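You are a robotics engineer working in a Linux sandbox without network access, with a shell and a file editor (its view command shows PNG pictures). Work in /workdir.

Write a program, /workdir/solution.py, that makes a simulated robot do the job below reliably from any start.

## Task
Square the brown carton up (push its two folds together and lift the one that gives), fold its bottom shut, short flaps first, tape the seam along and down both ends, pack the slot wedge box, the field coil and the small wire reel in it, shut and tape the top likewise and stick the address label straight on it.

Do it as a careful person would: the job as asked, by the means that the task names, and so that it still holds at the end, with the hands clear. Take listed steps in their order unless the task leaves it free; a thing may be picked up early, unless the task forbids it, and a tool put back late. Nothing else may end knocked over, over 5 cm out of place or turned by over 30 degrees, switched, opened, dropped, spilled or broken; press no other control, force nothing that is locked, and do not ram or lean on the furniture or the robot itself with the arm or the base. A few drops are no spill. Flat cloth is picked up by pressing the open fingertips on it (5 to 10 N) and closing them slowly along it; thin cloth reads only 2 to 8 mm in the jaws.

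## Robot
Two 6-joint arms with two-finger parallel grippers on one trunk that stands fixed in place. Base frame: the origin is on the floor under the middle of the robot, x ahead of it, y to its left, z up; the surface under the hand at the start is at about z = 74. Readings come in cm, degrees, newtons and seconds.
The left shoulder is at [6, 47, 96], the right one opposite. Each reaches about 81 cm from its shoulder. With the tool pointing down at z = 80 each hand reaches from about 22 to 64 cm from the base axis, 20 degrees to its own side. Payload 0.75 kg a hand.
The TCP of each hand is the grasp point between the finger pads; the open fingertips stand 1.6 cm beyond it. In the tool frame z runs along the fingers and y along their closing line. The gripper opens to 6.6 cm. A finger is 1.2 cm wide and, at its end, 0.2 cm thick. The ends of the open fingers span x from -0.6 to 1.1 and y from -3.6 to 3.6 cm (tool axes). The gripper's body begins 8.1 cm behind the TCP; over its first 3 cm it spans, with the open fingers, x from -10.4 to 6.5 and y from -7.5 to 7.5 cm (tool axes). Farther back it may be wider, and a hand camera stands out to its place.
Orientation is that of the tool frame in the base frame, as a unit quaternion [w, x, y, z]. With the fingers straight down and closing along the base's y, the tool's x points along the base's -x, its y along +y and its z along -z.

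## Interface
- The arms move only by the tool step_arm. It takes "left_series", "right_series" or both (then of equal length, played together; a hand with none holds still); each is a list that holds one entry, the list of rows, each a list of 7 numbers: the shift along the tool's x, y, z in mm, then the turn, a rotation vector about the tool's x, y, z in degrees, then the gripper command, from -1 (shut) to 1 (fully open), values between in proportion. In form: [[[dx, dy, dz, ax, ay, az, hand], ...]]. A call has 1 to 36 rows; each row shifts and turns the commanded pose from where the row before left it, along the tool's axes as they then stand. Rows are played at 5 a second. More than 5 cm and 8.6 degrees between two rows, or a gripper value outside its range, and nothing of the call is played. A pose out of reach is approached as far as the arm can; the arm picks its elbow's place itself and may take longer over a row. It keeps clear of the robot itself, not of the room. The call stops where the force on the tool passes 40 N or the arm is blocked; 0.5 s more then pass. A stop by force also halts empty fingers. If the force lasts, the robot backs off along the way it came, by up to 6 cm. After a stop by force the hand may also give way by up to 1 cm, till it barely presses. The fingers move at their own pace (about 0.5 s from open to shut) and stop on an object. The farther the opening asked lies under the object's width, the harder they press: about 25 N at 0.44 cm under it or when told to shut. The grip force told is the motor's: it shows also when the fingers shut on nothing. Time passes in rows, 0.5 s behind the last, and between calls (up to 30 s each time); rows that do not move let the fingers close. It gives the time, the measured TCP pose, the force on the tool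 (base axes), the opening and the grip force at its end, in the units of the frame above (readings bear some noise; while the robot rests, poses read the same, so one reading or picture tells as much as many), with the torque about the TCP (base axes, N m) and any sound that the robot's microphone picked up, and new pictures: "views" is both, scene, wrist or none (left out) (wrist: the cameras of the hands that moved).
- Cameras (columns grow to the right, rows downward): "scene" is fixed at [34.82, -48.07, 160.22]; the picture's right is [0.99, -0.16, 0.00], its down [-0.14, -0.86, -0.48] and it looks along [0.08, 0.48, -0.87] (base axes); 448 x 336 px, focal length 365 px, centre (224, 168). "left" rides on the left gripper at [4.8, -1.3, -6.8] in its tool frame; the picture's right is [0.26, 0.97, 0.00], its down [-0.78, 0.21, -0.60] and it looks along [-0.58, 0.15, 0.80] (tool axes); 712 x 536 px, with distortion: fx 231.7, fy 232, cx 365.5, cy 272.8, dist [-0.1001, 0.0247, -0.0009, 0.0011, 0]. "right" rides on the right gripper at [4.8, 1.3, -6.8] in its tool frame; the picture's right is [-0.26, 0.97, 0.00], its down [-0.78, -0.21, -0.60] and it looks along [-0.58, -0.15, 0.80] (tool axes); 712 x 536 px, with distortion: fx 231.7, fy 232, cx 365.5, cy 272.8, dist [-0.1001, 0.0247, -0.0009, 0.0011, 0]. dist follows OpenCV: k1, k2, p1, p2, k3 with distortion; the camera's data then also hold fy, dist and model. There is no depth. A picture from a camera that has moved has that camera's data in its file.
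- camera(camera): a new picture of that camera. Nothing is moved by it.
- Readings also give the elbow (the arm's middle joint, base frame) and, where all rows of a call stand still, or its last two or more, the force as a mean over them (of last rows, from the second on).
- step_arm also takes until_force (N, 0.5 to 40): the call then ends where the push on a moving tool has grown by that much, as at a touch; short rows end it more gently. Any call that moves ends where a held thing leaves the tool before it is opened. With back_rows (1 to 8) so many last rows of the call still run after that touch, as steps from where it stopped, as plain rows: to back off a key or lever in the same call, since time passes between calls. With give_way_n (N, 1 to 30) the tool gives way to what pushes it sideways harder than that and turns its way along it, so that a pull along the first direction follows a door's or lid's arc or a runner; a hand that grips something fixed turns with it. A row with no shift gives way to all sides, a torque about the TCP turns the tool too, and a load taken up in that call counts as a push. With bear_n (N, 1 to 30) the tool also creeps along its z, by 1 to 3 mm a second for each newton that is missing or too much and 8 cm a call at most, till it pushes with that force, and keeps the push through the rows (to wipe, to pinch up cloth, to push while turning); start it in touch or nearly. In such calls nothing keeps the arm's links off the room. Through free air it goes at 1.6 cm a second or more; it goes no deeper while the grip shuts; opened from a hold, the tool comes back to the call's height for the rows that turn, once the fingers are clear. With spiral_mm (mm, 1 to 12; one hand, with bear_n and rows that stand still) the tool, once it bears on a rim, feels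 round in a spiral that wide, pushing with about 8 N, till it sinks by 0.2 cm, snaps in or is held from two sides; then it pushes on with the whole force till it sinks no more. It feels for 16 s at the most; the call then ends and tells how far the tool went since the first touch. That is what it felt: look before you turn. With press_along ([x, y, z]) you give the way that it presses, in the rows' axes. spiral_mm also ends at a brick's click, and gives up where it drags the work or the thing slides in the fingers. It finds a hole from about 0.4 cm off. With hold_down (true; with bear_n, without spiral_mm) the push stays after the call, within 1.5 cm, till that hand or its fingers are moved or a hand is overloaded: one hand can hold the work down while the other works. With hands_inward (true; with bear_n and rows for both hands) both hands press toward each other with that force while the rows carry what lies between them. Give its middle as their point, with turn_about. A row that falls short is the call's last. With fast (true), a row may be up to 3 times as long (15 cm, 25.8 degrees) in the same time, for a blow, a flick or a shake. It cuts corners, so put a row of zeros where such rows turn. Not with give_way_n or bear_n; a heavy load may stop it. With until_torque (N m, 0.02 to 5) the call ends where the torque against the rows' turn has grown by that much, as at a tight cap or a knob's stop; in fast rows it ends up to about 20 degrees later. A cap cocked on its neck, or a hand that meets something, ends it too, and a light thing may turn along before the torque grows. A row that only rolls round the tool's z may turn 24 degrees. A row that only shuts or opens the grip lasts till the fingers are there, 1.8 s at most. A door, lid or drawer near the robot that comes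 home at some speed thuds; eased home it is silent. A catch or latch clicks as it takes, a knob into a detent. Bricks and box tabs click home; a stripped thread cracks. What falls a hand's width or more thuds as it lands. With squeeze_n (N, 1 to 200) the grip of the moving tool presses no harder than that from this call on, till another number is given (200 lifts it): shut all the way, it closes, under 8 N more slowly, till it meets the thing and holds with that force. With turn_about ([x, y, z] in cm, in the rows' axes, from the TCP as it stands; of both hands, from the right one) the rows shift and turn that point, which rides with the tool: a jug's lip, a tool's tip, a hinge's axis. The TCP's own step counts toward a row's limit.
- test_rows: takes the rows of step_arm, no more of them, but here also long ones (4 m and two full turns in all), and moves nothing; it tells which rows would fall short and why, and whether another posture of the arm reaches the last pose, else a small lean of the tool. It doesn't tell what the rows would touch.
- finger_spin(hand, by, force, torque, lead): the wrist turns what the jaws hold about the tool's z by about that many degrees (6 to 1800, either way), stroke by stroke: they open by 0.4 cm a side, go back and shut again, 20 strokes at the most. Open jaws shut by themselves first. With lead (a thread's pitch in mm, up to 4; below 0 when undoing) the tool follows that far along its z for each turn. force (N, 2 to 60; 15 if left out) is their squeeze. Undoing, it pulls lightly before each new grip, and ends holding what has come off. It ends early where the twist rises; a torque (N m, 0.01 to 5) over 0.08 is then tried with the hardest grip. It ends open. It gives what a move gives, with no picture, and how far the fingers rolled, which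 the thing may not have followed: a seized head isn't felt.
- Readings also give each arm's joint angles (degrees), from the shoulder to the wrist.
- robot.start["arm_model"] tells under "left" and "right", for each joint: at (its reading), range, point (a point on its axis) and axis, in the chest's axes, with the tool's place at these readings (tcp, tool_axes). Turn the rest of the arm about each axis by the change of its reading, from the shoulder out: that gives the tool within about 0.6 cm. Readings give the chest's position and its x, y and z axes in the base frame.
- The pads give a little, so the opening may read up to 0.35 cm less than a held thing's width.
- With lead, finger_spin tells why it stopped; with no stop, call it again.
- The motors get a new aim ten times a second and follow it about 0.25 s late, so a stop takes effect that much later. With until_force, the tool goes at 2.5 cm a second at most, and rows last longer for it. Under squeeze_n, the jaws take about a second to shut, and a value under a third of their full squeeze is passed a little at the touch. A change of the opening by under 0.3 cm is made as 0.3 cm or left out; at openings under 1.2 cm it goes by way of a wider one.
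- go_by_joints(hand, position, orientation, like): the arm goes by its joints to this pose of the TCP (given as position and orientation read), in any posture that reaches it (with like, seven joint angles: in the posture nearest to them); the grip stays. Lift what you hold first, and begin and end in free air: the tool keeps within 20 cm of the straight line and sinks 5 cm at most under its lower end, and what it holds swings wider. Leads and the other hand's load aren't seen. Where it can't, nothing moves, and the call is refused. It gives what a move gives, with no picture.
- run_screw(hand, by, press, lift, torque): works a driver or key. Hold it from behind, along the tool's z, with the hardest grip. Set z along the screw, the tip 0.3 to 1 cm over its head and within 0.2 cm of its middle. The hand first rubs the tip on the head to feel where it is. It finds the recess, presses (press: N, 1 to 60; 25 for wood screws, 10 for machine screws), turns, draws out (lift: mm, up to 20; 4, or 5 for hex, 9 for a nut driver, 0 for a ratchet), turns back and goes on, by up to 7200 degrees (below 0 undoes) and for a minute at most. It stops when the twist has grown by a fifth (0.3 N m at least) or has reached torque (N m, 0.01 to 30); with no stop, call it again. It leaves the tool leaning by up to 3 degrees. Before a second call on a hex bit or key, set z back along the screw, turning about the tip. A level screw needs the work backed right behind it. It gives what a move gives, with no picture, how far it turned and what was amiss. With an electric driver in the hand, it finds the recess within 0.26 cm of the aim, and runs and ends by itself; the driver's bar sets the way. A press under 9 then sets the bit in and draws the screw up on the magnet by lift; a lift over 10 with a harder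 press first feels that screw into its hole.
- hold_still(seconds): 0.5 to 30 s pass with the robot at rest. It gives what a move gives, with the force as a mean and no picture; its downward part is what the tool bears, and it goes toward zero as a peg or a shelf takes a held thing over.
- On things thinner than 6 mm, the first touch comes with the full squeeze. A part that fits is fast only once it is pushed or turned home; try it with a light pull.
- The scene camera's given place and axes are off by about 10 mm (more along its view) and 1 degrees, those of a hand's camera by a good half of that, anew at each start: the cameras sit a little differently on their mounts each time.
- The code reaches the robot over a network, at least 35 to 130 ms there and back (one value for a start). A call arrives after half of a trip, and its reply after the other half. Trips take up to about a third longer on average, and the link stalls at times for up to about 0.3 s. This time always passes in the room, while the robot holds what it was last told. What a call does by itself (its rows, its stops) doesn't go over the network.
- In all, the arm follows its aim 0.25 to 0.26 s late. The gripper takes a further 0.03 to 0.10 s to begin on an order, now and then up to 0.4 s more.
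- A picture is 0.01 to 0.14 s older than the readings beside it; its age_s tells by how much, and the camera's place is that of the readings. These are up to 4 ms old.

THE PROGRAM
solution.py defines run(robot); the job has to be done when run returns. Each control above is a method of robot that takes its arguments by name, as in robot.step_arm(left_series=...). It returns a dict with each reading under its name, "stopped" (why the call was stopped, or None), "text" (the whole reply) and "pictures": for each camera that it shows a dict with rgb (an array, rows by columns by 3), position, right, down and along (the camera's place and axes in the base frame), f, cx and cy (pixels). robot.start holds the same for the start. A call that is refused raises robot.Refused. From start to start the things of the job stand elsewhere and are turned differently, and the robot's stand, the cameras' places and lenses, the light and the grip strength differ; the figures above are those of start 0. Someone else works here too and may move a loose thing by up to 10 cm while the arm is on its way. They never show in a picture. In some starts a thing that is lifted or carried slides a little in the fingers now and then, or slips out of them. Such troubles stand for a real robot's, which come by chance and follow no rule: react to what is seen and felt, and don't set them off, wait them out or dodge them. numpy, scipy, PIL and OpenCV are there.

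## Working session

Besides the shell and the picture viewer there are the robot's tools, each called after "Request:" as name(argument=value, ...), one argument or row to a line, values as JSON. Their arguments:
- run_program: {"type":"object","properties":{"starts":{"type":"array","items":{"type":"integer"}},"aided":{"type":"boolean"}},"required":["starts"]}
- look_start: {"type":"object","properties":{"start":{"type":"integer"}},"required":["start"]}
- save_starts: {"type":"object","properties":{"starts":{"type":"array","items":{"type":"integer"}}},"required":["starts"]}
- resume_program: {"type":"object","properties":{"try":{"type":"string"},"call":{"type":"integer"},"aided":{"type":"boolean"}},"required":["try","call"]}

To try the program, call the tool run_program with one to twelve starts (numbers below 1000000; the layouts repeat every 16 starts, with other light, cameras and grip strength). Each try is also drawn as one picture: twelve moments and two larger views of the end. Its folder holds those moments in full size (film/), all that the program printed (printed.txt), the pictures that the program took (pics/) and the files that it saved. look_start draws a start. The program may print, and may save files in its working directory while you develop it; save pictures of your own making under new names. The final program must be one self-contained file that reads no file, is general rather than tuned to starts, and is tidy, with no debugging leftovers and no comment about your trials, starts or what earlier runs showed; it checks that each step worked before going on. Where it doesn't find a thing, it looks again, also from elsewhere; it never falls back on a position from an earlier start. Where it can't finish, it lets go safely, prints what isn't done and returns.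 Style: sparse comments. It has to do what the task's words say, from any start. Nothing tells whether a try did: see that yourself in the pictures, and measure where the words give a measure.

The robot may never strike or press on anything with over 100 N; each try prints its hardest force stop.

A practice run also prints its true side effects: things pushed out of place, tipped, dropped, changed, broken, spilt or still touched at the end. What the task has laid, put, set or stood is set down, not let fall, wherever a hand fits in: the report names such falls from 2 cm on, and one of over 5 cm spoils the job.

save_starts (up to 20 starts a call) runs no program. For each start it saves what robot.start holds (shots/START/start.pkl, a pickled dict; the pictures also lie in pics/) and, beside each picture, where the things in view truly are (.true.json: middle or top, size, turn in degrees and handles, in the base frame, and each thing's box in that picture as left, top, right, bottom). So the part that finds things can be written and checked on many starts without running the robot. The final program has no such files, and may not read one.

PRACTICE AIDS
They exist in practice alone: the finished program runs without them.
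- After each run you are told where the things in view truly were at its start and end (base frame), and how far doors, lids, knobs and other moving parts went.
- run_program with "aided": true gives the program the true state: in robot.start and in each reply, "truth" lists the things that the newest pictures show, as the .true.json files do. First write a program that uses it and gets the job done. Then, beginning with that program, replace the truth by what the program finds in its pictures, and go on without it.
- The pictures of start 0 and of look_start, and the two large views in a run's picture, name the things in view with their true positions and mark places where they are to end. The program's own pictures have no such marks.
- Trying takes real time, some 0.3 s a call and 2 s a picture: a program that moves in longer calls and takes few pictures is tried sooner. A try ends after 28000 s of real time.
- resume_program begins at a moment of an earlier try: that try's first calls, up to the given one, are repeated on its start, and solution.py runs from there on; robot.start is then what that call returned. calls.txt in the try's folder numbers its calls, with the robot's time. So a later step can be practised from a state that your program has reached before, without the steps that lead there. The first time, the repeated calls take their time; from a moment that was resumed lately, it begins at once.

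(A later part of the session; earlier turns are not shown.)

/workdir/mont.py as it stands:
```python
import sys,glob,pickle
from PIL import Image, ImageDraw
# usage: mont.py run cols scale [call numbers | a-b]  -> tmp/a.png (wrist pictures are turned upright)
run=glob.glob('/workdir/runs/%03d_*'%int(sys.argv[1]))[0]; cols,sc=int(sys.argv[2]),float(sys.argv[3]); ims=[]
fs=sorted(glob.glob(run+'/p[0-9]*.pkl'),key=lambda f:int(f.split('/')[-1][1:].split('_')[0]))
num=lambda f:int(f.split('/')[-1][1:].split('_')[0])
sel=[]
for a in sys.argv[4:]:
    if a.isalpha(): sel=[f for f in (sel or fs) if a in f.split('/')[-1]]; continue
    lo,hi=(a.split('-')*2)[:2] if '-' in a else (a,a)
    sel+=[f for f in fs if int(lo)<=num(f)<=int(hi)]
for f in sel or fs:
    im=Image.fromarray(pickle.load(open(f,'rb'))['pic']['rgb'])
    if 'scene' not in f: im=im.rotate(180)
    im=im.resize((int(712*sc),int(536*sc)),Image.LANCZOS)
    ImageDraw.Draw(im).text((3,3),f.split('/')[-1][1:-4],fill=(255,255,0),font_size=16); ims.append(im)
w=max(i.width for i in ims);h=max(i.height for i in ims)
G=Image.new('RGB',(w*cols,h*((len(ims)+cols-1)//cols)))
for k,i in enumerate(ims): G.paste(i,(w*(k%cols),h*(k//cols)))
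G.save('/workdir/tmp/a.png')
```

```bash
cd /workdir && cat exp.py harness.py dry.py off.py lg.sh
```

```text
from harness import *
ALL=['survey','make_room','square_up','stand_up','set_in_place','fold','tape','turn_over','stand_up','set_in_place','pack','fold','tape','label']
def run(robot): drive(robot, ALL)
"""Runs job steps with logging and checkpoints."""
from dev import *
from job import *
import traceback
DRY='dry' in sys.argv[0]
def overlay(s,model,v):
    im=np.ascontiguousarray(s.rgb.copy())
    for faces,col,hid in model(v):
        L=Outline(s,faces,.6)
        if not len(L.t): continue
        sh,f,seen=L.match(s,col,.45,hid)
        for u,a,b in zip(L.uv,f,seen): cv2.circle(im,(int(round(u[0])),int(round(u[1]))),1,(0,255,0) if a else (255,0,0) if b else (0,128,255),-1)
    return im if im.shape[1]<700 else im[::-1,::-1]
class Dev(Job):
    def note(s,text,*cams):
        for c in cams or ('scene',): s.shot(c)
        T=s.robot.fresh; c=T.get('brown carton') or {}
        print('   ~',text,'#%d'%s.robot.n,s.robot.angles(),'lag',*[f1(s.aim(h).p-s.at(h).p) for h in HANDS],s.extra(text),flush=True)
    def extra(s,text):
        T=s.robot.fresh
        if s.load['right'] is not None and 'blue tape gun' in T:
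            t=T['blue tape gun']; G=s.at('right')@s.held.inv(); c=vec(*t['centre']); a=G.R@vec(-9.4,-1.67,0); b=vec(*t['handles'][0])-c
            R=from_rotvec(np.degrees(np.cross(unit(a),unit(b))))@G.R; B=s.true_top()
            return 'ROLLER read %s true %s tq %.1f'%(f1(s.top.inv()@(G@ROLLER)),f1(B.inv()@(c+R@ROLLER)),np.dot(s.last['right_wrist_torque'],B.R[:,1]))
        if text in('release','packed'): return 'GOODS '+' '.join('%s %s/%.0f'%(k[:5],f1(s.true_top().inv()@vec(*t['centre'])+10.3*Z),t['tilt']) for k,t in T.items() if k[:2] in('sl','fi','sm'))
        if 'address label' in T and text in('peeled','aligned','pressed','done'):
            t=T['address label']; B=s.true_top(); return 'LABEL %s yaw %.0f tilt %.0f z %s'%(f1(B.inv()@vec(*t['centre'])),wrap(t['yaw']+90-heading(B.R[:,0]),180),t['tilt'],t.get('foot_top_z'))
        return ''
    def true_top(s):
        T=s.robot.truth
        if 'left wall' not in T or 'right wall' not in T: return s.top
        l,r=vec(*T['left wall']['centre']),vec(*T['right wall']['centre']); c=(l+r)/2; a=s.box[2]+wrap(heading(l-r)-s.box[2],180)
        return Pose((c[0],c[1],s.top.p[2]),rot(Z,a))
    def shot(s,camera,pic=None):
        sh=super().shot(camera,pic); sh.n=s.robot.n; sh.cam=camera
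        if pic is None: pickle.dump(dict(errors=s.errors,white=s.white),open('e%03d.pkl'%sh.n,'wb'))
        return sh
    def true_of(s,fit):
        T=s.robot.truth; v=fit.values
        if len(v)==8 and 'left wall' in T: B=s.true_top(); return 'TRUE %s %s'%(f1([*B.p[:2],heading(B.R[:,0])%360]),s.robot.angles().split('|')[0])
        if len(v)==3:
            k=min(T,key=lambda k: np.hypot(*(vec(*T[k]['centre'][:2])-v[:2])) if 'centre' in T[k] and 'yaw' in T[k] else 99,default=None)
            if k: return 'TRUE %s %s %.0f'%(k[:9],f1(T[k]['centre'][:2]),T[k]['yaw'])
        if len(v)==4 and 'left wall' in T and 'right wall' in T:
            l,r=vec(*T['left wall']['centre']),vec(*T['right wall']['centre']); return 'TRUE mid %s %.0f %s'%(f1((l+r)/2),90+wrap(heading(l-r)-90,180),s.robot.angles().split('|')[0])
        return ''
    def report(s,fit,model):
        name=getattr(model,'__name__','?').replace('<lambda>','box')
        print('   FIT',name,[x.n for x in fit.shots],f1(fit.values),'grade %.2f'%fit.grade,fit.grades.tolist(),'surprise %.0f'%fit.surprise,s.true_of(fit),flush=True)
        if not DRY:
            ims=[cv2.resize(np.ascontiguousarray(overlay(x,model,fit.values)),(534,402),interpolation=cv2.INTER_AREA) for x in fit.shots]
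            cv2.imwrite('fit%03d_%s.jpg'%(s.robot.n,name),np.hstack(ims)[...,::-1])
class Dry(Dev):
    def note(s,*a): pass
    def learn_mount(s,*a): pass
    def report(s,*a): pass
    def find(s,shots,model,guess,*a,**k): g=np.atleast_2d(np.array(guess,float)); return g[len(g)*3//4].copy()
def drive(robot,steps,resume=None,cls=None):
    cls=cls or Dev
    if not DRY: sys.stdout=open('log.txt','w')
    if DRY: cls=type('D',(Dry,cls),{}) if cls is not Dev else Dry
    if resume is None: spy=Spy(robot); job=cls(spy)
    else:
        d=pickle.load(open(glob.glob('/workdir/runs/%s*/ck_%s.pkl'%resume)[0],'rb'))
        spy=Spy(robot,d['n']); job=cls.__new__(cls); job.__dict__.update(d['rig']); job.robot=spy; spy.truth={**d['truth'],**spy.truth}
        if DRY: robot.load(job.last); robot.n=spy.n; robot.P=dict(job.wanted); job.asked=dict(job.wanted); print('resume at call',spy.n,file=sys.stderr)
    for name in steps:
        tag=name+('2' if job.lower and name!='turn_over' else '')
        print('>>',tag,flush=True); t=time.process_time()
        try: getattr(job,name)()
        except (Failed,robot.Refused) as e:
            print('FAILED',name,e,traceback.format_exc().split('\n')[-7:-1] if DRY else '',file=sys.stderr if DRY else sys.stdout); break
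        print('   cpu %.1f'%(time.process_time()-t),end=' '); ck(job,tag)
    sys.stdout.flush(); return job
"""Offline dry run of exp.py on ideal kinematics: python3 dry.py START"""
import sys, os, json, pickle, io, contextlib, traceback
sys.path.insert(0,'/workdir')
import dev, core
from core import *
class Mock:
    class Refused(Exception): pass
    def __init__(s,i):
        s.start=pickle.load(open(f'/workdir/shots/{i}/start.pkl','rb')); T={}
        for c in ('scene','left','right'):
            for t in json.load(open(f'/workdir/shots/{i}/pics/000_{c}.true.json'))['things']: T[t['name']]=t
        s.start['truth']=list(T.values()); s.r=dict(s.start); s.r['text']=''; s.pics=s.r.pop('pictures'); s.n=0; s.rows=0
        s.load(s.start)
    def load(s,r):
        s.r.update({k:v for k,v in r.items() if k not in('pictures','text')}); s.P={};s.q={}
        for h in HANDS:
            w,x,y,z=r[h+'_orientation']; s.P[h]=Pose(r[h+'_position'],Rotation.from_quat([x,y,z,w]).as_matrix()); s.q[h]=np.delete(r[h+'_joint angles'],2)
    def out(s):
        s.n+=1; s.r['stopped']=None
        for h in HANDS:
            x,y,z,w=Rotation.from_matrix(s.P[h].R).as_quat(); s.r[h+'_position']=list(s.P[h].p); s.r[h+'_orientation']=[w,x,y,z]; s.r[h+'_joint angles']=list(np.insert(s.q[h],2,0))
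        return dict(s.r)
    def step_arm(s,**kw):
        for h in HANDS:
            worst=(99,); jump=0; low=99
            for row in kw.get(h+'_series',[[]])[0]:
                assert np.linalg.norm(row[:3])<=50.01 and np.linalg.norm(row[3:6])<=8.6
                s.P[h]=s.P[h]@Pose(vec(*row[:3])/10,from_rotvec(row[3:6])); q=joints_for(h,s.P[h],s.q[h]); m=joint_room(q)
                if m<worst[0]: worst=(m,s.P[h].p,q)
                if q is not None: jump=max(jump,abs(q-s.q[h]).max()); s.q[h]=q; low=min(low,q[1])
                s.r[h+'_gripper_width']=3.3*(row[6]+1) if row[6]>-1 else 4
            if worst[0]<4 or jump>22 or low<(-12 if h=='left' else -26): print('DRY call',s.n+1,h,'room/pos/q',*worst,'jump %.0f q2 %.0f'%(jump,low),file=sys.stderr)
        s.rows+=max(len(kw.get(h+'_series',[[]])[0]) for h in HANDS)
        return s.out()
    def go_by_joints(s,hand,position,orientation,like=None):
        w,x,y,z=orientation; s.P[hand]=Pose(position,Rotation.from_quat([x,y,z,w]).as_matrix())
        q=joints_for(hand,s.P[hand],s.q[hand] if like is None else np.delete(like,2))
        if joint_room(q)<3: print('DRY jump',hand,q,file=sys.stderr)
        if q is not None: s.q[hand]=q
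        return s.out()
    def hold_still(s,**kw): return s.out()
    def test_rows(s,**kw): return s.out()
    def camera(s,camera): s.n+=1; return dict(text='',pictures={camera:s.pics[camera]},truth=s.start['truth'])
if __name__=='__main__':
    os.makedirs('/workdir/tmp/dry',exist_ok=True); os.chdir('/workdir/tmp/dry')
    core.STICTION*=0; core.SAG*=0
    m=Mock(int(sys.argv[1]))
    import exp
    with contextlib.redirect_stdout(io.StringIO() if len(sys.argv)<3 else sys.stdout): exp.run(m)
    print('dry ok: calls',m.n,'rows',m.rows)
"""offline access to a run's shots"""
from harness import *
def folder(run,st=None): return glob.glob('/workdir/runs/%03d_start%s'%(run,'*' if st is None else st))[0]
def load(run,st,n,errors=None):
    d=folder(run,st); f=glob.glob(d+'/p%03d_*.pkl'%n)[0]; cam=f.split('_')[-1][:-4]; p=pickle.load(open(f,'rb')); e=pickle.load(open(d+'/e%03d.pkl'%n,'rb'))
    j=Job.__new__(Job); j.last=p['read']; j.errors=errors or e['errors']; j.white=e['white']
    s=j.shot(cam,p['pic']); s.cam=cam; s.n=n; s.job=j; s.truth={t['name'].replace('brown carton ',''):t for t in p['read'].get('truth',[])}; return s
def state(run,st,name):
    d=pickle.load(open(folder(run,st)+'/ck_%s.pkl'%name,'rb')); j=Job.__new__(Job); j.__dict__.update(d['rig']); j.truth=d['truth']; return j
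def over(S,model,v,cols=3,sc=.75): show([cv2.resize(np.ascontiguousarray(overlay(s,model,v)),(int(712*sc),int(536*sc)),interpolation=cv2.INTER_AREA) for s in S],cols)
def film(run,st,ns,cols=4,w=400):
    ims=[]
    for n in ns:
        f=glob.glob(folder(run,st)+'/p%03d_*.pkl'%n)[0]; im=pickle.load(open(f,'rb'))['pic']['rgb']; im=im if im.shape[1]<700 else im[::-1,::-1]
        im=cv2.resize(np.ascontiguousarray(im),(w,w*3//4),interpolation=cv2.INTER_AREA); cv2.putText(im,str(n),(4,16),0,.55,(255,255,0),2); ims.append(im)
    show(ims,cols)
#!/bin/bash
# lg.sh RUN [pattern] [width]
for d in /workdir/runs/$1_start*; do echo "=== $(basename $d)"; grep -E "${2:-~|FIT|FAILED|stopped|Error}" $d/log.txt | cut -c1-${3:-170}; done
```

```bash
cd /workdir && cat e061.py; cat dev.py; ls runs | tail -8; ls runs/078_start8 | head -50 | tr '\n' ' '
```

```text
from lib import *
def run(robot):
    g,spy=begin(robot,('058','c')); top=84.4
    def say():
        g.picture('scene'); print('   ',spy.angles(),[(k[:5],t['centre'],t['tilt']) for k,t in spy.fresh.items() if k[:2] in('sl','fi','sm')])
    B=box_now(spy); c=vec(*B.p[:2],81.8); yaw=heading(B.R[:,0])-90
    def P(c,yaw,roll,d=1.3): return pinch2(c,yaw,roll,d,half=10.6,beta=32)
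    g.go(**{h:g.aim[h]+8*Z for h in HANDS})
    g.travel(grip=.4,**{h:p+10*Z for h,p in P(c,yaw,0,-2.5).items()}); g.go(tol=.3,**P(c,yaw,0,-2.5)); g.go(speed=6,**P(c,yaw,0)); g.move(left=-1.,right=-1.,rest=3); say()
    T=vec(34,2,79.3)
    def at(t,up=1.5):
        a=np.radians(90*t); p=c+t*(T-c); p[2]=74+up+7.8*np.cos(a)+5.3*np.sin(a); return P(p,yaw+t*(4-yaw),90*t)
    g.move(speed=8,spin=25,**both(at(0),*[at(t) for t in (.2,.4,.6,.8,1)],at(1,0))); say()
    g.move(left=.4,right=.4,rest=2); g.go(**{h:g.aim[h].turned(Y,-20)+6*Z for h in HANDS}); say()
    ck(g,'u'); B=frame((34,2,0),94) if DRY else box_now(spy); print(B.p,heading(B.R[:,0]))
    def S(n,z,F=0): return {h:(B@tipat(vec(side(h)*4,-side(h)*n,top+z),hand_R(h,side(h)*15,0))).pushing(B.R@vec(0,-side(h)*F,0)) for h in HANDS}
    g.travel(grip=-1.,**S(3.5,10)); g.go(tol=.4,**S(3.5,4.5)); g.move(speed=6,**both(S(7,4.5),S(10.6,4,3))); say()
    g.go(**both(S(6,4.8),S(6,11))); g.travel(right=Pose((35,-22,100),DOWN)); say()
    ck(g,'a')
    if not DRY: B=box_now(spy)
    print(B.p,heading(B.R[:,0]))
    T=dict(spy.truth); print([T[k] for k in ('slot wedge box','field coil','small wire reel')])
    for name,e,s,off,turn in (('slot wedge box',3.2,1,1.5,0),('field coil',-3,1,0,0),('small wire reel',-3,-1,0,0)):
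        t=T[name]; c=vec(*t['centre']); hgt=t['size'][2]; cam=rot(Z,t['yaw']+180+turn)@X
        R=pointing(rot(np.cross(Z,cam),25)@-Z,cam)
        P=tipat(c-off*cam+Z*(hgt/2-1.8),R)
        g.travel(left=P+16*Z,grip=1.); g.go(left=P+4*Z,tol=.4); look(g,'left'); g.go(left=P,speed=6); g.move(left=-1.,rest=3); g.go(left=P+20*Z); w=g.width('left')
        Rb=rot(Y,-12*np.sign(e))@rot(X,-25*s)@tool(-Z,s*X)
        Q=B@tipat(vec(e,-3*s,74.8+hgt-1.8+.5),Rb)
        g.travel(left=Q+18*Z); g.go(left=Q+17*Z,tol=.4); look(g,'left')
        g.move(left=Q+7*Z,speed=8); say(); g.move(left=Q,speed=6); say(); look(g,'left')
        g.move(left=grip_for(w+1.2),rest=2); g.go(left=Q+18*Z); say()
    ck(g,'b')
"""Development harness: logging, checkpoints."""
import sys, os, pickle, time, glob
sys.path.insert(0, '/workdir')
import numpy as np
from core import *
np.set_printoptions(precision=1, suppress=True, linewidth=200)
STD = ('stops so far','clock','left_','right_','chest','right joints','left joints')
def f1(v): return '[' + ' '.join('%.1f' % x for x in v) + ']'

class Spy:
    def __init__(s, robot, n0=0):
        s._r = robot; s.n = n0; s.start = robot.start; s.Refused = robot.Refused; s.rig = None; s.truth = {}
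        s.quiet = False; s.npic = 0; s.log = []
        s._truth(robot.start)
    def _truth(s, r):
        s.fresh = {t['name'].replace('brown carton ', ''): t for t in r.get('truth', [])}
        s.truth.update(s.fresh)
    def __getattr__(s, name):
        fn = getattr(s._r, name)
        def w(**kw):
            r = fn(**kw); s.n += 1
            s.reads = {**s.__dict__.get('reads', {}), **{k: v for k, v in r.items() if k not in ('pictures', 'text')}}
            if r.get('pictures'):
                s._truth(r)
                for c, p in r['pictures'].items():
                    pickle.dump(dict(pic=p, read=s.reads), open('p%03d_%s.pkl' % (s.n, c), 'wb'))
            hs = [h for h in HANDS if h + '_series' in kw or kw.get('hand') == h]
            extra = [l for l in r['text'].split('\n') if not l.startswith(STD)]
            out = '#%d %s t=%s' % (s.n, name.replace('step_arm', 'mv'), r.get('clock'))
            if name == 'camera': out += ' ' + kw['camera']; extra = []
            for h in hs:
                out += ' | %s%s F[%.0f %.0f %.0f] w%.1f' % (h[0].upper(), f1(r[h + '_position']), *r[h + '_wrist_force'], r[h + '_gripper_width'])
            extra = [e[:150] for e in extra if not e.startswith('pictures')]
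            if (not s.quiet and name != 'camera') or extra: print(out, *extra, flush=True)
            return r
        return w
    def angles(s):
        return ' '.join('%s=%.4g' % (''.join(w[0] if i else w[:2] for i, w in enumerate(k.split())), t['now']) for k, t in sorted(s.fresh.items()) if 'now' in t and abs(t['now']) > 2.5 and (abs(t['now'] - 90) > 2.7 or 'top' in k)) + ' | ' + ' '.join('%s %s yaw %.0f tilt %.0f' % (k[-6:], f1(t['centre']), t['yaw'], t['tilt']) for k, t in s.fresh.items() if k in ('brown carton', 'blue tape gun'))

def begin(robot, resume=None):
    """resume=(run folder prefix, checkpoint name)"""
    if resume is None:
        spy = Spy(robot); rig = Rig(spy); rig.mem = {}
    else:
        d = pickle.load(open(glob.glob('/workdir/runs/%s*/ck_%s.pkl' % resume)[0], 'rb'))
        spy = Spy(robot, d['n']); rig = Rig.__new__(Rig); rig.__dict__.update(d['rig']); rig.robot = spy
        rig.__dict__.setdefault('load',{h:None for h in HANDS})
        spy.truth = {**d['truth'], **spy.truth}
    return rig, spy

def ck(rig, name):
    d = {k: v for k, v in rig.__dict__.items() if k != 'robot'}
    d['last'] = {k: v for k, v in d['last'].items() if k != 'pictures'}
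    pickle.dump(dict(n=rig.robot.n, rig=d, truth=rig.robot.truth), open('ck_%s.pkl' % name, 'wb'))
    print('== checkpoint', name, 'call', rig.robot.n, flush=True)

def err(rig, h):
    a, m = rig.aim[h], rig.at(h)
    return '%s err %s %s q %s' % (h, f1(m.p - a.p), f1(rotvec(m.R @ a.R.T)), np.round(rig.joints(h)))

def look(rig, *cams):
    for c in cams or ('scene',): rig.picture(c)
    print('   #%d' % rig.robot.n, rig.robot.angles(), flush=True)

def loadpic(run, n):
    f = glob.glob('/workdir/runs/%03d_*/p%03d_*.pkl' % (run, n))[0]
    d = pickle.load(open(f, 'rb')); return View(d['pic']), d['read']
def readpose(r, h):
    w, x, y, z = r[h + '_orientation']; return Pose(r[h + '_position'], Rotation.from_quat([x, y, z, w]).as_matrix())
def plane(view, o, a, b, ra, rb, sc, gamma=1, step=2):
    """picture resampled on the plane o + a*s + b*t, with a grid"""
    S, T = np.meshgrid(np.arange(ra[0], ra[1], 1 / sc), np.arange(rb[0], rb[1], 1 / sc))
    im = view.sample(o + S[..., None] * a + T[..., None] * b)
    im = np.ascontiguousarray((255 * (im / 255.) ** gamma).astype(np.uint8))
    ov = im.copy()
    for s in range(int(np.ceil(ra[0] / step)) * step, int(ra[1]), step):
        x = int((s - ra[0]) * sc); cv2.line(ov, (x, 0), (x, 9999), (0, 255, 0), 1); cv2.putText(im, str(s), (x + 2, 12), 0, .4, (255, 255, 0))
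    for t in range(int(np.ceil(rb[0] / step)) * step, int(rb[1]), step):
        y = int((t - rb[0]) * sc); cv2.line(ov, (0, y), (9999, y), (0, 255, 0), 1); cv2.putText(im, str(t), (0, y - 2), 0, .4, (255, 255, 0))
    return np.where(ov.sum(2, keepdims=True) == 255, (im * .7 + ov * .3), im).astype(np.uint8)
def show(ims, cols=None, name='a'):
    cols = cols or len(ims); h = max(i.shape[0] for i in ims); w = max(i.shape[1] for i in ims)
    G = np.zeros((h * ((len(ims) + cols - 1) // cols), w * cols, 3), np.uint8)
    for k, i in enumerate(ims): G[h * (k // cols):h * (k // cols) + i.shape[0], w * (k % cols):w * (k % cols) + i.shape[1]] = i if i.ndim == 3 else i[..., None]
    cv2.imwrite('/workdir/tmp/%s.png' % name, G[..., ::-1])
def crops(run, items, sc=2, cols=None, gamma=1, flip=False):
    """items: (call, x0,y0,x1,y1) in the picture as mont.py shows it (wrist pictures turned by 180)"""
    ims = []
    for n, x0, y0, x1, y1 in items:
        v, r = loadpic(run, n); im = v.rgb[::-1, ::-1] if flip else v.rgb
        im = cv2.resize(np.ascontiguousarray(im[y0:y1, x0:x1]), None, fx=sc, fy=sc, interpolation=cv2.INTER_CUBIC)
        im = (255 * (im / 255.) ** gamma).astype(np.uint8)
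        cv2.putText(im, str(n), (4, 16), 0, .55, (255, 255, 0), 2); ims.append(im)
    show(ims, cols)
077_start2
077_start5
077_start7
078_start0
078_start13
078_start2
078_start5
078_start8
calls.txt ck_fold.pkl ck_fold2.pkl ck_label2.pkl ck_make_room.pkl ck_pack2.pkl ck_set_in_place.pkl ck_set_in_place2.pkl ck_square_up.pkl ck_stand_up.pkl ck_stand_up2.pkl ck_survey.pkl ck_tape.pkl ck_tape2.pkl ck_turn_over.pkl e002.pkl e003.pkl e004.pkl e006.pkl e007.pkl e008.pkl e010.pkl e011.pkl e012.pkl e018.pkl e019.pkl e020.pkl e027.pkl e029.pkl e031.pkl e033.pkl e036.pkl e038.pkl e040.pkl e044.pkl e045.pkl e046.pkl e049.pkl e050.pkl e051.pkl e055.pkl e059.pkl e060.pkl e061.pkl e068.pkl e069.pkl e070.pkl e072.pkl e073.pkl e074.pkl 
```

```bash
cd /workdir && cut -c1-220 runs/078_start8/log.txt | grep -vE "^#|^ *$" | head -150
```

```text
>> survey
   FIT flat_carton [2, 3, 4] [46.9 -0.7 93.8] grade 0.99 [[384, 387], [259, 264], [301, 303]] surprise 8 TRUE brown car [46.4 6.7] -86
   FIT flat_carton [6, 7, 8] [46.9 -0.5 93.7] grade 0.97 [[282, 301], [236, 237], [231, 234]] surprise 5 TRUE brown car [46.4 6.7] -86
   FIT board [3, 7] [47.1 32.6 4.0] grade 0.89 [[91, 97], [94, 110]] surprise 7 TRUE packing b [47.5 32.7] -86
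   FIT feeder [4, 8] [35.5 -33.1 7.8] grade 0.94 [[222, 240], [144, 150]] surprise 3 TRUE address l [35.3 -33.2] -82
   FIT lying_gun [4, 8] [56.9 -38.9 91.9] grade 0.82 [[147, 199], [372, 432]] surprise 4 TRUE blue tape [56.9 -39.2] 92
   FIT box [3, 7] [42.6 32.6 -85.8] grade 0.98 [[71, 71], [69, 72]] surprise 1 TRUE slot wedg [42.7 32.4] -86
   FIT box [3, 7] [51.1 37.9 -86.5] grade 0.92 [[9, 13], [38, 38]] surprise 0 TRUE field coi [51.3 37.8] -86
   FIT box [3, 7] [51.9 28.2 -86.1] grade 0.97 [[49, 50], [48, 50]] surprise 0 TRUE small wir [52.0 28.0] -86
   cpu 2.2 == checkpoint survey call 8
>> make_room
   FIT flat_carton [10, 11, 12] [46.9 -0.5 93.7] grade 0.97 [[277, 290], [100, 100], [127, 127]] surprise 2 TRUE brown car [46.4 6.7] -86
   FIT flat_carton [18, 19, 20] [42.7 1.1 90.7] grade 0.98 [[304, 310], [96, 98], [127, 129]] surprise 2 TRUE brown car [42.7 8.3] -89
   cpu 0.5 == checkpoint make_room call 20
>> square_up
   ~ touched 0.27 1.01 table -0.05 0.31 #27 baw=178 | carton [42.9 8.4 74.2] yaw -89 tilt 0 lag [0.0 0.0 0.0] [0.0 0.0 0.0] 
   ~ 10N #29 baw=174.7 lew=5.3 | carton [43.0 8.4 74.2] yaw -90 tilt 0 lag [-0.2 0.1 -0.0] [0.2 0.1 0.6] 
   ~ lifted #31 baw=171.1 lew=8.9 | carton [43.0 8.2 74.2] yaw -90 tilt 0 lag [-0.2 0.2 -0.0] [0.4 0.4 1.1] 
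   ~ 42 #33 baw=141.3 lew=38.7 | carton [43.3 8.3 74.2] yaw -89 tilt 0 lag [-0.4 0.0 -0.0] [-0.4 0.7 0.7] 
   ~ 95 #36  | carton [43.2 8.9 74.2] yaw -88 tilt 0 lag [-0.1 -0.3 0.2] [-0.4 0.5 -0.0] 
   ~ alone #38  | carton [43.2 8.9 74.2] yaw -88 tilt 0 lag [0.0 0.0 0.0] [-0.4 0.5 -0.0] 
   ~ 135 #40 baw=45 lew=135 riw=135 | carton [43.4 8.8 74.2] yaw -89 tilt 0 lag [-0.0 0.0 -0.2] [-0.4 0.1 -0.6] 
   FIT box [44, 45, 46] [42.9 8.0 90.4 -3.3] grade 0.96 [[246, 252], [307, 332], [259, 262]] surprise 5 TRUE mid [42.9 7.5 81.8] 91 baw=93.2 lew=86.8 riw=86.8 
   cpu 0.9 == checkpoint square_up call 46
>> stand_up
   FIT box [49, 50, 51] [43.0 8.1 90.4 -3.3] grade 0.97 [[311, 316], [171, 188], [261, 265]] surprise 3 TRUE mid [42.9 7.5 81.8] 91 baw=93.2 lew=86.8 riw=86.8 
   ~ upright #55  | carton [26.3 -0.4 87.0] yaw -89 tilt 89 lag [-0.2 -0.1 -0.4] [-0.2 0.3 -0.2] 
   cpu 0.4 == checkpoint stand_up call 57
>> set_in_place
   FIT box [59, 60, 61] [33.9 -0.1 90.7 0.6 -1.7 2.2 2.7 -1.8] grade 0.85 [[304, 309], [167, 206], [274, 361]] surprise 3 TRUE [34.0 -0.2 91.3]  
   FIT box [68, 69, 70] [35.6 -3.7 147.2 0.2 -0.6 3.3 4.2 -2.6] grade 0.81 [[130, 147], [116, 149], [245, 310]] surprise 7 TRUE [35.7 -3.8 147.4]  
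   cpu 0.8 == checkpoint set_in_place call 70
>> fold
   FIT box [72, 73, 74] [35.6 -3.7 147.6 0.7 -1.4 3.0 1.4 -0.9] grade 0.98 [[292, 292], [213, 226], [97, 97]] surprise 2 TRUE [35.7 -3.8 147.4]  
   ~ in #77 lebf=121.2 ribf=119.2 | carton [31.6 -10.5 86.6] yaw -32 tilt 90 lag [0.2 0.2 -0.4] [-0.3 0.4 -0.4] 
   ~ creased #81 lebf=172 ribf=164.5 | carton [31.7 -10.6 86.7] yaw -32 tilt 90 lag [0.0 0.0 0.0] [0.0 0.0 0.0] 
   FIT box [85, 86, 87] [35.7 -3.8 147.6 1.3 90.2 0.2 100.5 -1.4] grade 0.91 [[255, 275], [187, 215], [177, 189]] surprise 4 TRUE [35.8 -4.0 147.8]  
   ~ long #91 batf=6.1 frtf=-4 | carton [32.0 -9.3 86.6] yaw -32 tilt 90 lag [-1.7 -1.4 -0.6] [0.0 0.0 -0.7] 
   FIT box [93, 94, 95] [35.7 -3.2 148.4 1.7 90.2 47.0 100.5 45.1] grade 0.96 [[316, 327], [183, 198], [182, 185]] surprise 5 TRUE [35.7 -3.4 148.4] babf=45.7 frbf=46.1 
   cpu 1.0 == checkpoint fold call 95
>> tape
   FIT lying_gun [97, 98] [57.0 -39.1 91.8] grade 0.81 [[376, 414], [258, 370]] surprise 6 TRUE blue tape [56.9 -39.2] 92
   FIT box [108, 109, 110] [-0.0 -0.1 0.0 0.9 -0.2 0.1] grade 0.70 [[102, 180], [170, 242], [236, 300]] surprise 3 
   ~ start #111  | carton [31.5 -9.9 86.6] yaw -32 tilt 90 pe gun [55.3 -15.0 111.0] yaw 9 tilt 90 lag [-0.3 -0.1 -0.5] [0.0 0.0 0.0] ROLLER read [-17.8 -0.5 4.8] true [-18.0 -0.6 4.8] tq -0.2
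   ~ wall #114  | carton [31.5 -9.9 86.6] yaw -32 tilt 90 pe gun [49.8 -11.7 100.4] yaw -33 tilt 90 lag [-0.3 -0.1 -0.5] [0.4 -0.4 0.1] ROLLER read [-11.4 -0.0 -5.6] true [-12.3 -0.3 -6.0] tq 1.0
   ~ landed #116  | carton [31.5 -9.9 86.6] yaw -32 tilt 90 pe gun [46.1 -9.8 107.3] yaw -26 tilt 90 lag [-0.3 -0.1 -0.5] [0.2 -0.0 -0.2] ROLLER read [-7.1 0.0 1.4] true [-7.5 0.0 1.1] tq -0.3
   ~ bear #118  | carton [31.5 -9.9 86.6] yaw -32 tilt 90 pe gun [42.4 -7.7 107.7] yaw -32 tilt 90 lag [-0.3 -0.1 -0.5] [-0.0 0.2 -0.2] ROLLER read [-4.3 0.1 1.4] true [-4.6 0.2 1.1] tq -0.2
   ~ bear #122  | carton [31.5 -9.8 86.6] yaw -32 tilt 90 pe gun [26.5 2.3 106.4] yaw -30 tilt 90 lag [-0.1 0.0 -0.0] [-0.4 0.5 0.8] ROLLER read [4.7 -0.0 0.9] true [4.0 -0.1 1.1] tq 0.7
   ~ bear #126  | carton [31.4 -10.0 86.6] yaw -32 tilt 90 pe gun [23.5 4.2 105.7] yaw -30 tilt 90 lag [-0.1 -0.0 -0.3] [-0.5 0.6 1.4] ROLLER read [7.5 0.1 0.4] true [6.1 -0.2 1.2] tq 0.9
   ~ beyond #129  | carton [31.4 -10.0 86.6] yaw -32 tilt 90 pe gun [16.3 8.3 103.0] yaw -33 tilt 90 lag [-0.1 0.0 -0.3] [0.0 0.0 0.0] ROLLER read [14.1 0.4 -0.9] true [14.0 0.4 -1.2] tq -0.6
   ~ down #131  | carton [31.6 -10.2 86.6] yaw -31 tilt 90 pe gun [19.5 6.9 98.7] yaw -32 tilt 91 lag [-0.2 0.1 -0.3] [-1.1 0.2 -0.3] ROLLER read [10.4 -0.2 -4.4] true [12.0 -0.5 -6.3] tq -1.1
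   ~ cut #133  | carton [31.6 -10.2 86.6] yaw -31 tilt 90 pe gun [25.0 3.9 102.2] yaw -31 tilt 91 lag [-0.2 0.1 -0.3] [-0.6 -0.3 -0.8] ROLLER read [10.9 -0.8 -3.8] true [13.1 -1.3 -4.7] tq -0.8
   ~ put back #143  | carton [31.7 -10.0 86.6] yaw -31 tilt 90 pe gun [57.5 -38.7 76.9] yaw 93 tilt 0 lag [0.1 -0.1 0.0] [0.0 0.0 0.0] 
   FIT box [145, 146, 147] [35.9 -3.3 149.2 2.1 85.7 87.3 84.8 87.5] grade 0.88 [[323, 329], [194, 253], [181, 214]] surprise 3 TRUE [35.9 -3.5 149.2]  
   cpu 1.6 == checkpoint tape call 148
>> turn_over
   FIT box [150, 151, 152] [35.9 -3.4 149.3 2.6 84.8 88.4 82.9 88.8] grade 0.94 [[322, 326], [168, 175], [127, 152]] surprise 4 TRUE [35.9 -3.5 149.2]  
   ~ hanging #156  | carton [45.3 0.9 90.4] yaw -89 tilt 167 lag [0.1 -0.2 0.1] [0.1 0.1 0.1] 
   FIT box [161, 162, 163] [44.0 0.6 90.5 1.8] grade 0.90 [[304, 308], [162, 212], [260, 287]] surprise 2 TRUE mid [43.9 0.8 81.8] 91  
   cpu 0.7 == checkpoint turn_over call 163
>> stand_up2
   FIT box [166, 167, 168] [44.0 0.6 90.6 1.9] grade 0.96 [[345, 350], [46, 52], [60, 66]] surprise 2 TRUE mid [43.9 0.8 81.8] 91  
   ~ upright #172  | carton [41.4 0.0 79.4] yaw -91 tilt 90 lag [-0.4 -0.4 0.0] [0.0 -0.0 -0.0] 
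   cpu 0.4 == checkpoint stand_up2 call 174
>> set_in_place2
   FIT box [176, 177, 178] [33.7 -0.1 88.9 -3.8 -0.9 0.0 0.4 0.3] grade 0.88 [[234, 239], [63, 87], [77, 97]] surprise 2 TRUE [33.8 -0.1 89.2]  
   FIT box [185, 186, 187] [35.2 -3.6 147.7 -1.0 5.4 -0.7 -3.1 -0.3] grade 0.80 [[188, 203], [70, 102], [64, 97]] surprise 3 TRUE [35.5 -4.0 148.0]  
   cpu 0.6 == checkpoint set_in_place2 call 187
>> pack2
   FIT box [193, 194] [42.7 32.7 -86.0] grade 0.98 [[67, 70], [70, 70]] surprise 1 TRUE slot wedg [42.7 32.4] -86
   FIT box [200, 201] [35.0 -3.4 145.7 -2.0 4.5 -19.8 -3.6 -1.5] grade 0.74 [[229, 247], [27, 97]] surprise 2 TRUE [35.4 -3.9 146.2] batf=-6.8 
   ~ release #205 batf=-6.8 | carton [39.5 2.7 79.2] yaw -34 tilt 90 lag [-0.2 0.2 -0.8] [0.2 0.2 0.0] GOODS slot  [3.2 2.3 3.5]/7 field [9.9 -43.5 2.1]/0 small [3.9 -35.7 2.4]/0
   ~ packed #209 batf=-6.8 | carton [39.5 2.7 79.2] yaw -34 tilt 90 lag [0.0 0.0 0.0] [0.2 0.2 0.0] GOODS slot  [3.4 2.3 2.1]/0 field [9.9 -43.5 2.1]/0 small [3.9 -35.7 2.4]/0
   FIT box [211, 212] [51.3 38.3 -86.1] grade 1.00 [[38, 38], [37, 37]] surprise 0 TRUE field coi [51.3 37.8] -86
   FIT box [218, 219] [34.9 -3.3 145.2 -2.4 5.8 -19.6 -4.6 -1.0] grade 0.72 [[244, 282], [23, 91]] surprise 2 TRUE [35.4 -3.9 146.2] batf=-6.8 
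   ~ release #223 batf=-6.8 | carton [39.5 2.7 79.2] yaw -34 tilt 90 lag [0.1 0.0 -0.5] [0.2 0.2 -0.0] GOODS slot  [3.4 2.3 2.1]/0 field [-2.5 3.8 3.4]/7 small [3.9 -35.7 2.4]/0
   ~ packed #227 batf=-6.8 | carton [39.5 2.7 79.2] yaw -34 tilt 90 lag [0.0 0.0 0.0] [0.2 0.2 -0.0] GOODS slot  [3.4 2.3 2.1]/0 field [-2.5 3.8 2.1]/8 small [3.9 -35.7 2.4]/0
   FIT box [229, 230] [52.1 28.4 -86.3] grade 0.94 [[45, 50], [49, 50]] surprise 1 TRUE small wir [52.0 28.0] -86
   FIT box [236, 237] [35.0 -3.4 145.9 -2.5 4.8 -19.9 -3.2 -1.5] grade 0.77 [[213, 235], [23, 72]] surprise 4 TRUE [35.4 -3.9 146.2] batf=-6.8 
   ~ release #241 batf=-9.6 frtf=9.9 | carton [39.6 2.6 79.2] yaw -34 tilt 90 lag [0.0 0.0 0.0] [0.2 0.2 -0.1] GOODS slot  [3.3 2.4 2.1]/0 field [-2.5 3.7 2.1]/8 small [-1.9 -1.4 8.8]/17
   ~ packed #245 batf=-6.8 | carton [39.6 2.6 79.3] yaw -34 tilt 90 lag [0.0 0.0 0.0] [0.2 0.2 -0.1] GOODS slot  [3.5 2.4 2.1]/0 field [-2.5 3.9 2.1]/7 small [-1.1 -1.3 2.4]/5
   cpu 1.4 == checkpoint pack2 call 245
>> fold2
   FIT box [247, 248, 249] [35.2 -3.6 145.5 -1.7 3.4 -19.6 -1.9 -0.2] grade 0.84 [[267, 290], [129, 151], [54, 94]] surprise 5 TRUE [35.5 -3.9 145.9] batf=-6.8 
   ~ in #252 letf=117.6 ritf=121.1 | carton [39.6 2.6 79.3] yaw -34 tilt 90 lag [0.0 0.3 -0.5] [-0.2 0.2 -0.2] 
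   ~ creased #256 letf=169 ritf=167.3 | carton [39.9 2.2 79.3] yaw -35 tilt 90 lag [0.0 0.0 0.0] [0.0 0.0 0.0] 
   FIT box [260, 261, 262] [35.7 -4.1 145.4 -1.7 89.8 -5.6 90.0 -0.2] grade 0.91 [[271, 280], [188, 230], [165, 172]] surprise 2 TRUE [35.7 -4.2 145.5] batf=-6.8 letf=90.3 ritf=90.4 
   ~ long #265 batf=90.4 frtf=90.3 letf=90.5 ritf=90.4 | carton [40.0 2.2 79.2] yaw -35 tilt 90 lag [-1.6 -1.1 -0.6] [0.2 0.1 -0.8] 
   FIT box [267, 268, 269] [35.7 -4.0 145.5 -1.8 79.2 45.1 90.0 44.2] grade 0.94 [[333, 342], [167, 196], [161, 168]] surprise 2 TRUE [35.7 -4.2 145.5] batf=45.5 frtf=45.1 letf=90.3 ritf=90.4 
   cpu 1.0 == checkpoint fold2 call 269
>> tape2
   FIT lying_gun [271, 272] [57.6 -38.5 93.1] grade 0.79 [[376, 416], [304, 442]] surprise 3 TRUE blue tape [57.5 -38.7] 93
   FIT box [282, 283, 284] [-0.0 -0.1 -0.3 0.7 -0.4 0.1] grade 0.66 [[80, 138], [192, 308], [230, 316]] surprise 5 
   ~ start #285 batf=90.3 frtf=90.3 letf=90.3 ritf=90.3 | carton [39.8 2.2 79.2] yaw -34 tilt 90 pe gun [54.9 -16.6 102.5] yaw -109 tilt 90 lag [-0.1 0.1 -0.4] [0.0 0.0 0.0] ROLLER read [-17.7 -0.2 3.9] true [-17.9 -0.6 
   ~ wall #289 batf=90.3 frtf=90.3 letf=90.3 ritf=90.3 | carton [39.8 2.2 79.2] yaw -34 tilt 90 pe gun [49.4 -12.9 92.6] yaw -37 tilt 90 lag [-0.1 0.1 -0.4] [0.5 -0.4 0.5] ROLLER read [-11.3 0.2 -6.1] true [-12.1 -0.5 -6
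   ~ landed #291 batf=90.3 frtf=90.3 letf=90.3 ritf=90.3 | carton [39.8 2.2 79.2] yaw -34 tilt 90 pe gun [46.2 -10.8 99.7] yaw 155 tilt 90 lag [-0.1 0.1 -0.4] [-0.0 -0.0 -0.1] ROLLER read [-7.2 -0.4 1.4] true [-7.4 -0.6 
   ~ bear #293 batf=90.3 frtf=90.3 letf=90.3 ritf=90.3 | carton [39.8 2.2 79.2] yaw -34 tilt 90 pe gun [42.5 -8.7 100.2] yaw -41 tilt 89 lag [-0.1 0.1 -0.4] [-0.2 0.4 -0.2] ROLLER read [-4.4 0.2 1.4] true [-4.6 0.0 1.2] 
   ~ bear #297 batf=90.2 frtf=90.3 ritf=90.3 | carton [39.8 2.2 79.2] yaw -34 tilt 90 pe gun [26.8 2.2 99.3] yaw -34 tilt 89 lag [-0.0 0.0 -0.0] [-0.3 0.6 0.4] ROLLER read [5.1 0.2 1.1] true [4.6 -0.1 1.3] tq 0.5
   ~ bear #301 batf=90.2 frtf=90.3 ritf=90.3 | carton [39.8 2.2 79.2] yaw -34 tilt 90 pe gun [23.7 4.3 98.9] yaw -34 tilt 89 lag [-0.1 -0.2 -0.3] [-0.3 0.6 0.4] ROLLER read [8.1 0.2 1.0] true [7.6 -0.2 1.3] tq 0.5
   ~ beyond #304 batf=90.2 frtf=90.3 letf=90.3 ritf=90.3 | carton [39.8 2.2 79.2] yaw -34 tilt 90 pe gun [17.1 9.0 95.9] yaw -35 tilt 90 lag [-0.1 -0.2 -0.3] [0.0 0.0 0.0] ROLLER read [14.1 0.2 -0.7] true [14.0 -0.2 -0.7
   ~ down #306 batf=90.2 frtf=90.3 letf=90.3 ritf=90.3 | carton [39.9 2.2 79.2] yaw -34 tilt 90 pe gun [20.0 7.6 91.4] yaw -32 tilt 91 lag [-0.1 -0.2 -0.3] [-0.7 0.2 -0.1] ROLLER read [10.8 -0.2 -4.6] true [12.1 -1.5 -6.
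   ~ cut #308 batf=90.2 frtf=90.3 letf=90.3 ritf=90.3 | carton [39.9 2.2 79.2] yaw -34 tilt 90 pe gun [25.2 4.2 94.8] yaw -29 tilt 92 lag [-0.1 -0.2 -0.3] [-0.0 -0.4 -0.5] ROLLER read [11.3 -0.6 -4.0] true [12.9 -1.6 -4.
   ~ put back #319 batf=90.1 frtf=90.3 letf=90.3 ritf=90.3 | carton [39.9 2.2 79.2] yaw -34 tilt 90 pe gun [57.6 -38.3 76.9] yaw 93 tilt 0 lag [0.1 -0.1 -0.1] [0.0 0.0 0.0] 
   FIT box [321, 322, 323] [35.7 -4.0 145.4 -2.4 84.6 87.2 90.0 86.6] grade 0.89 [[346, 354], [228, 267], [147, 187]] surprise 1 TRUE [35.7 -4.2 145.5] batf=90.1 frtf=90.3 letf=90.3 ritf=90.3 
   cpu 1.4 == checkpoint tape2 call 324
>> label2
   FIT feeder [326, 327] [35.4 -33.1 7.7] grade 0.82 [[209, 276], [214, 240]] surprise 2 TRUE address l [35.3 -33.2] -82
   ~ peeled #335 batf=90.1 frtf=90.3 letf=90.3 ritf=90.3 | carton [39.9 2.2 79.2] yaw -34 tilt 90 pe gun [57.6 -38.3 76.9] yaw 93 tilt 0 lag [-0.1 0.1 -0.3] [0.0 0.0 0.0] LABEL [-15.3 25.5 8.8] yaw 34 tilt 53 z [89.2, 97
   FIT box [339, 340] [-0.6 0.0 0.1 -1.3 0.5 -0.3] grade 1.00 [[51, 51], [43, 43]] surprise 0 
   ~ aligned #343 batf=90.1 frtf=90.3 letf=90.3 ritf=90.3 | carton [39.9 2.2 79.2] yaw -34 tilt 90 pe gun [57.6 -38.3 76.9] yaw 93 tilt 0 lag [-0.1 0.0 0.1] [0.0 0.0 0.0] LABEL [-1.0 2.5 4.7] yaw 1 tilt 35 z [86.4, 91.8]
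   ~ pressed #349 batf=90.2 frtf=90.3 letf=90.2 ritf=90.3 | carton [40.0 2.3 79.2] yaw -35 tilt 90 pe gun [57.6 -38.3 76.9] yaw 93 tilt 0 lag [-0.1 0.0 -0.8] [0.0 0.1 -0.2] LABEL [-1.5 2.7 0.8] yaw -0 tilt 0 z [84.4, 85.
   ~ done #360 batf=90.4 frtf=90.3 letf=90.4 ritf=90.3 | carton [40.0 2.2 79.2] yaw -35 tilt 90 pe gun [57.6 -38.3 76.9] yaw 93 tilt 0 lag [0.0 0.0 0.0] [0.1 0.0 0.0] LABEL [-1.4 2.6 0.1] yaw -0 tilt 0 z [84.4, 84.6]
   cpu 0.6 == checkpoint label2 call 361
```

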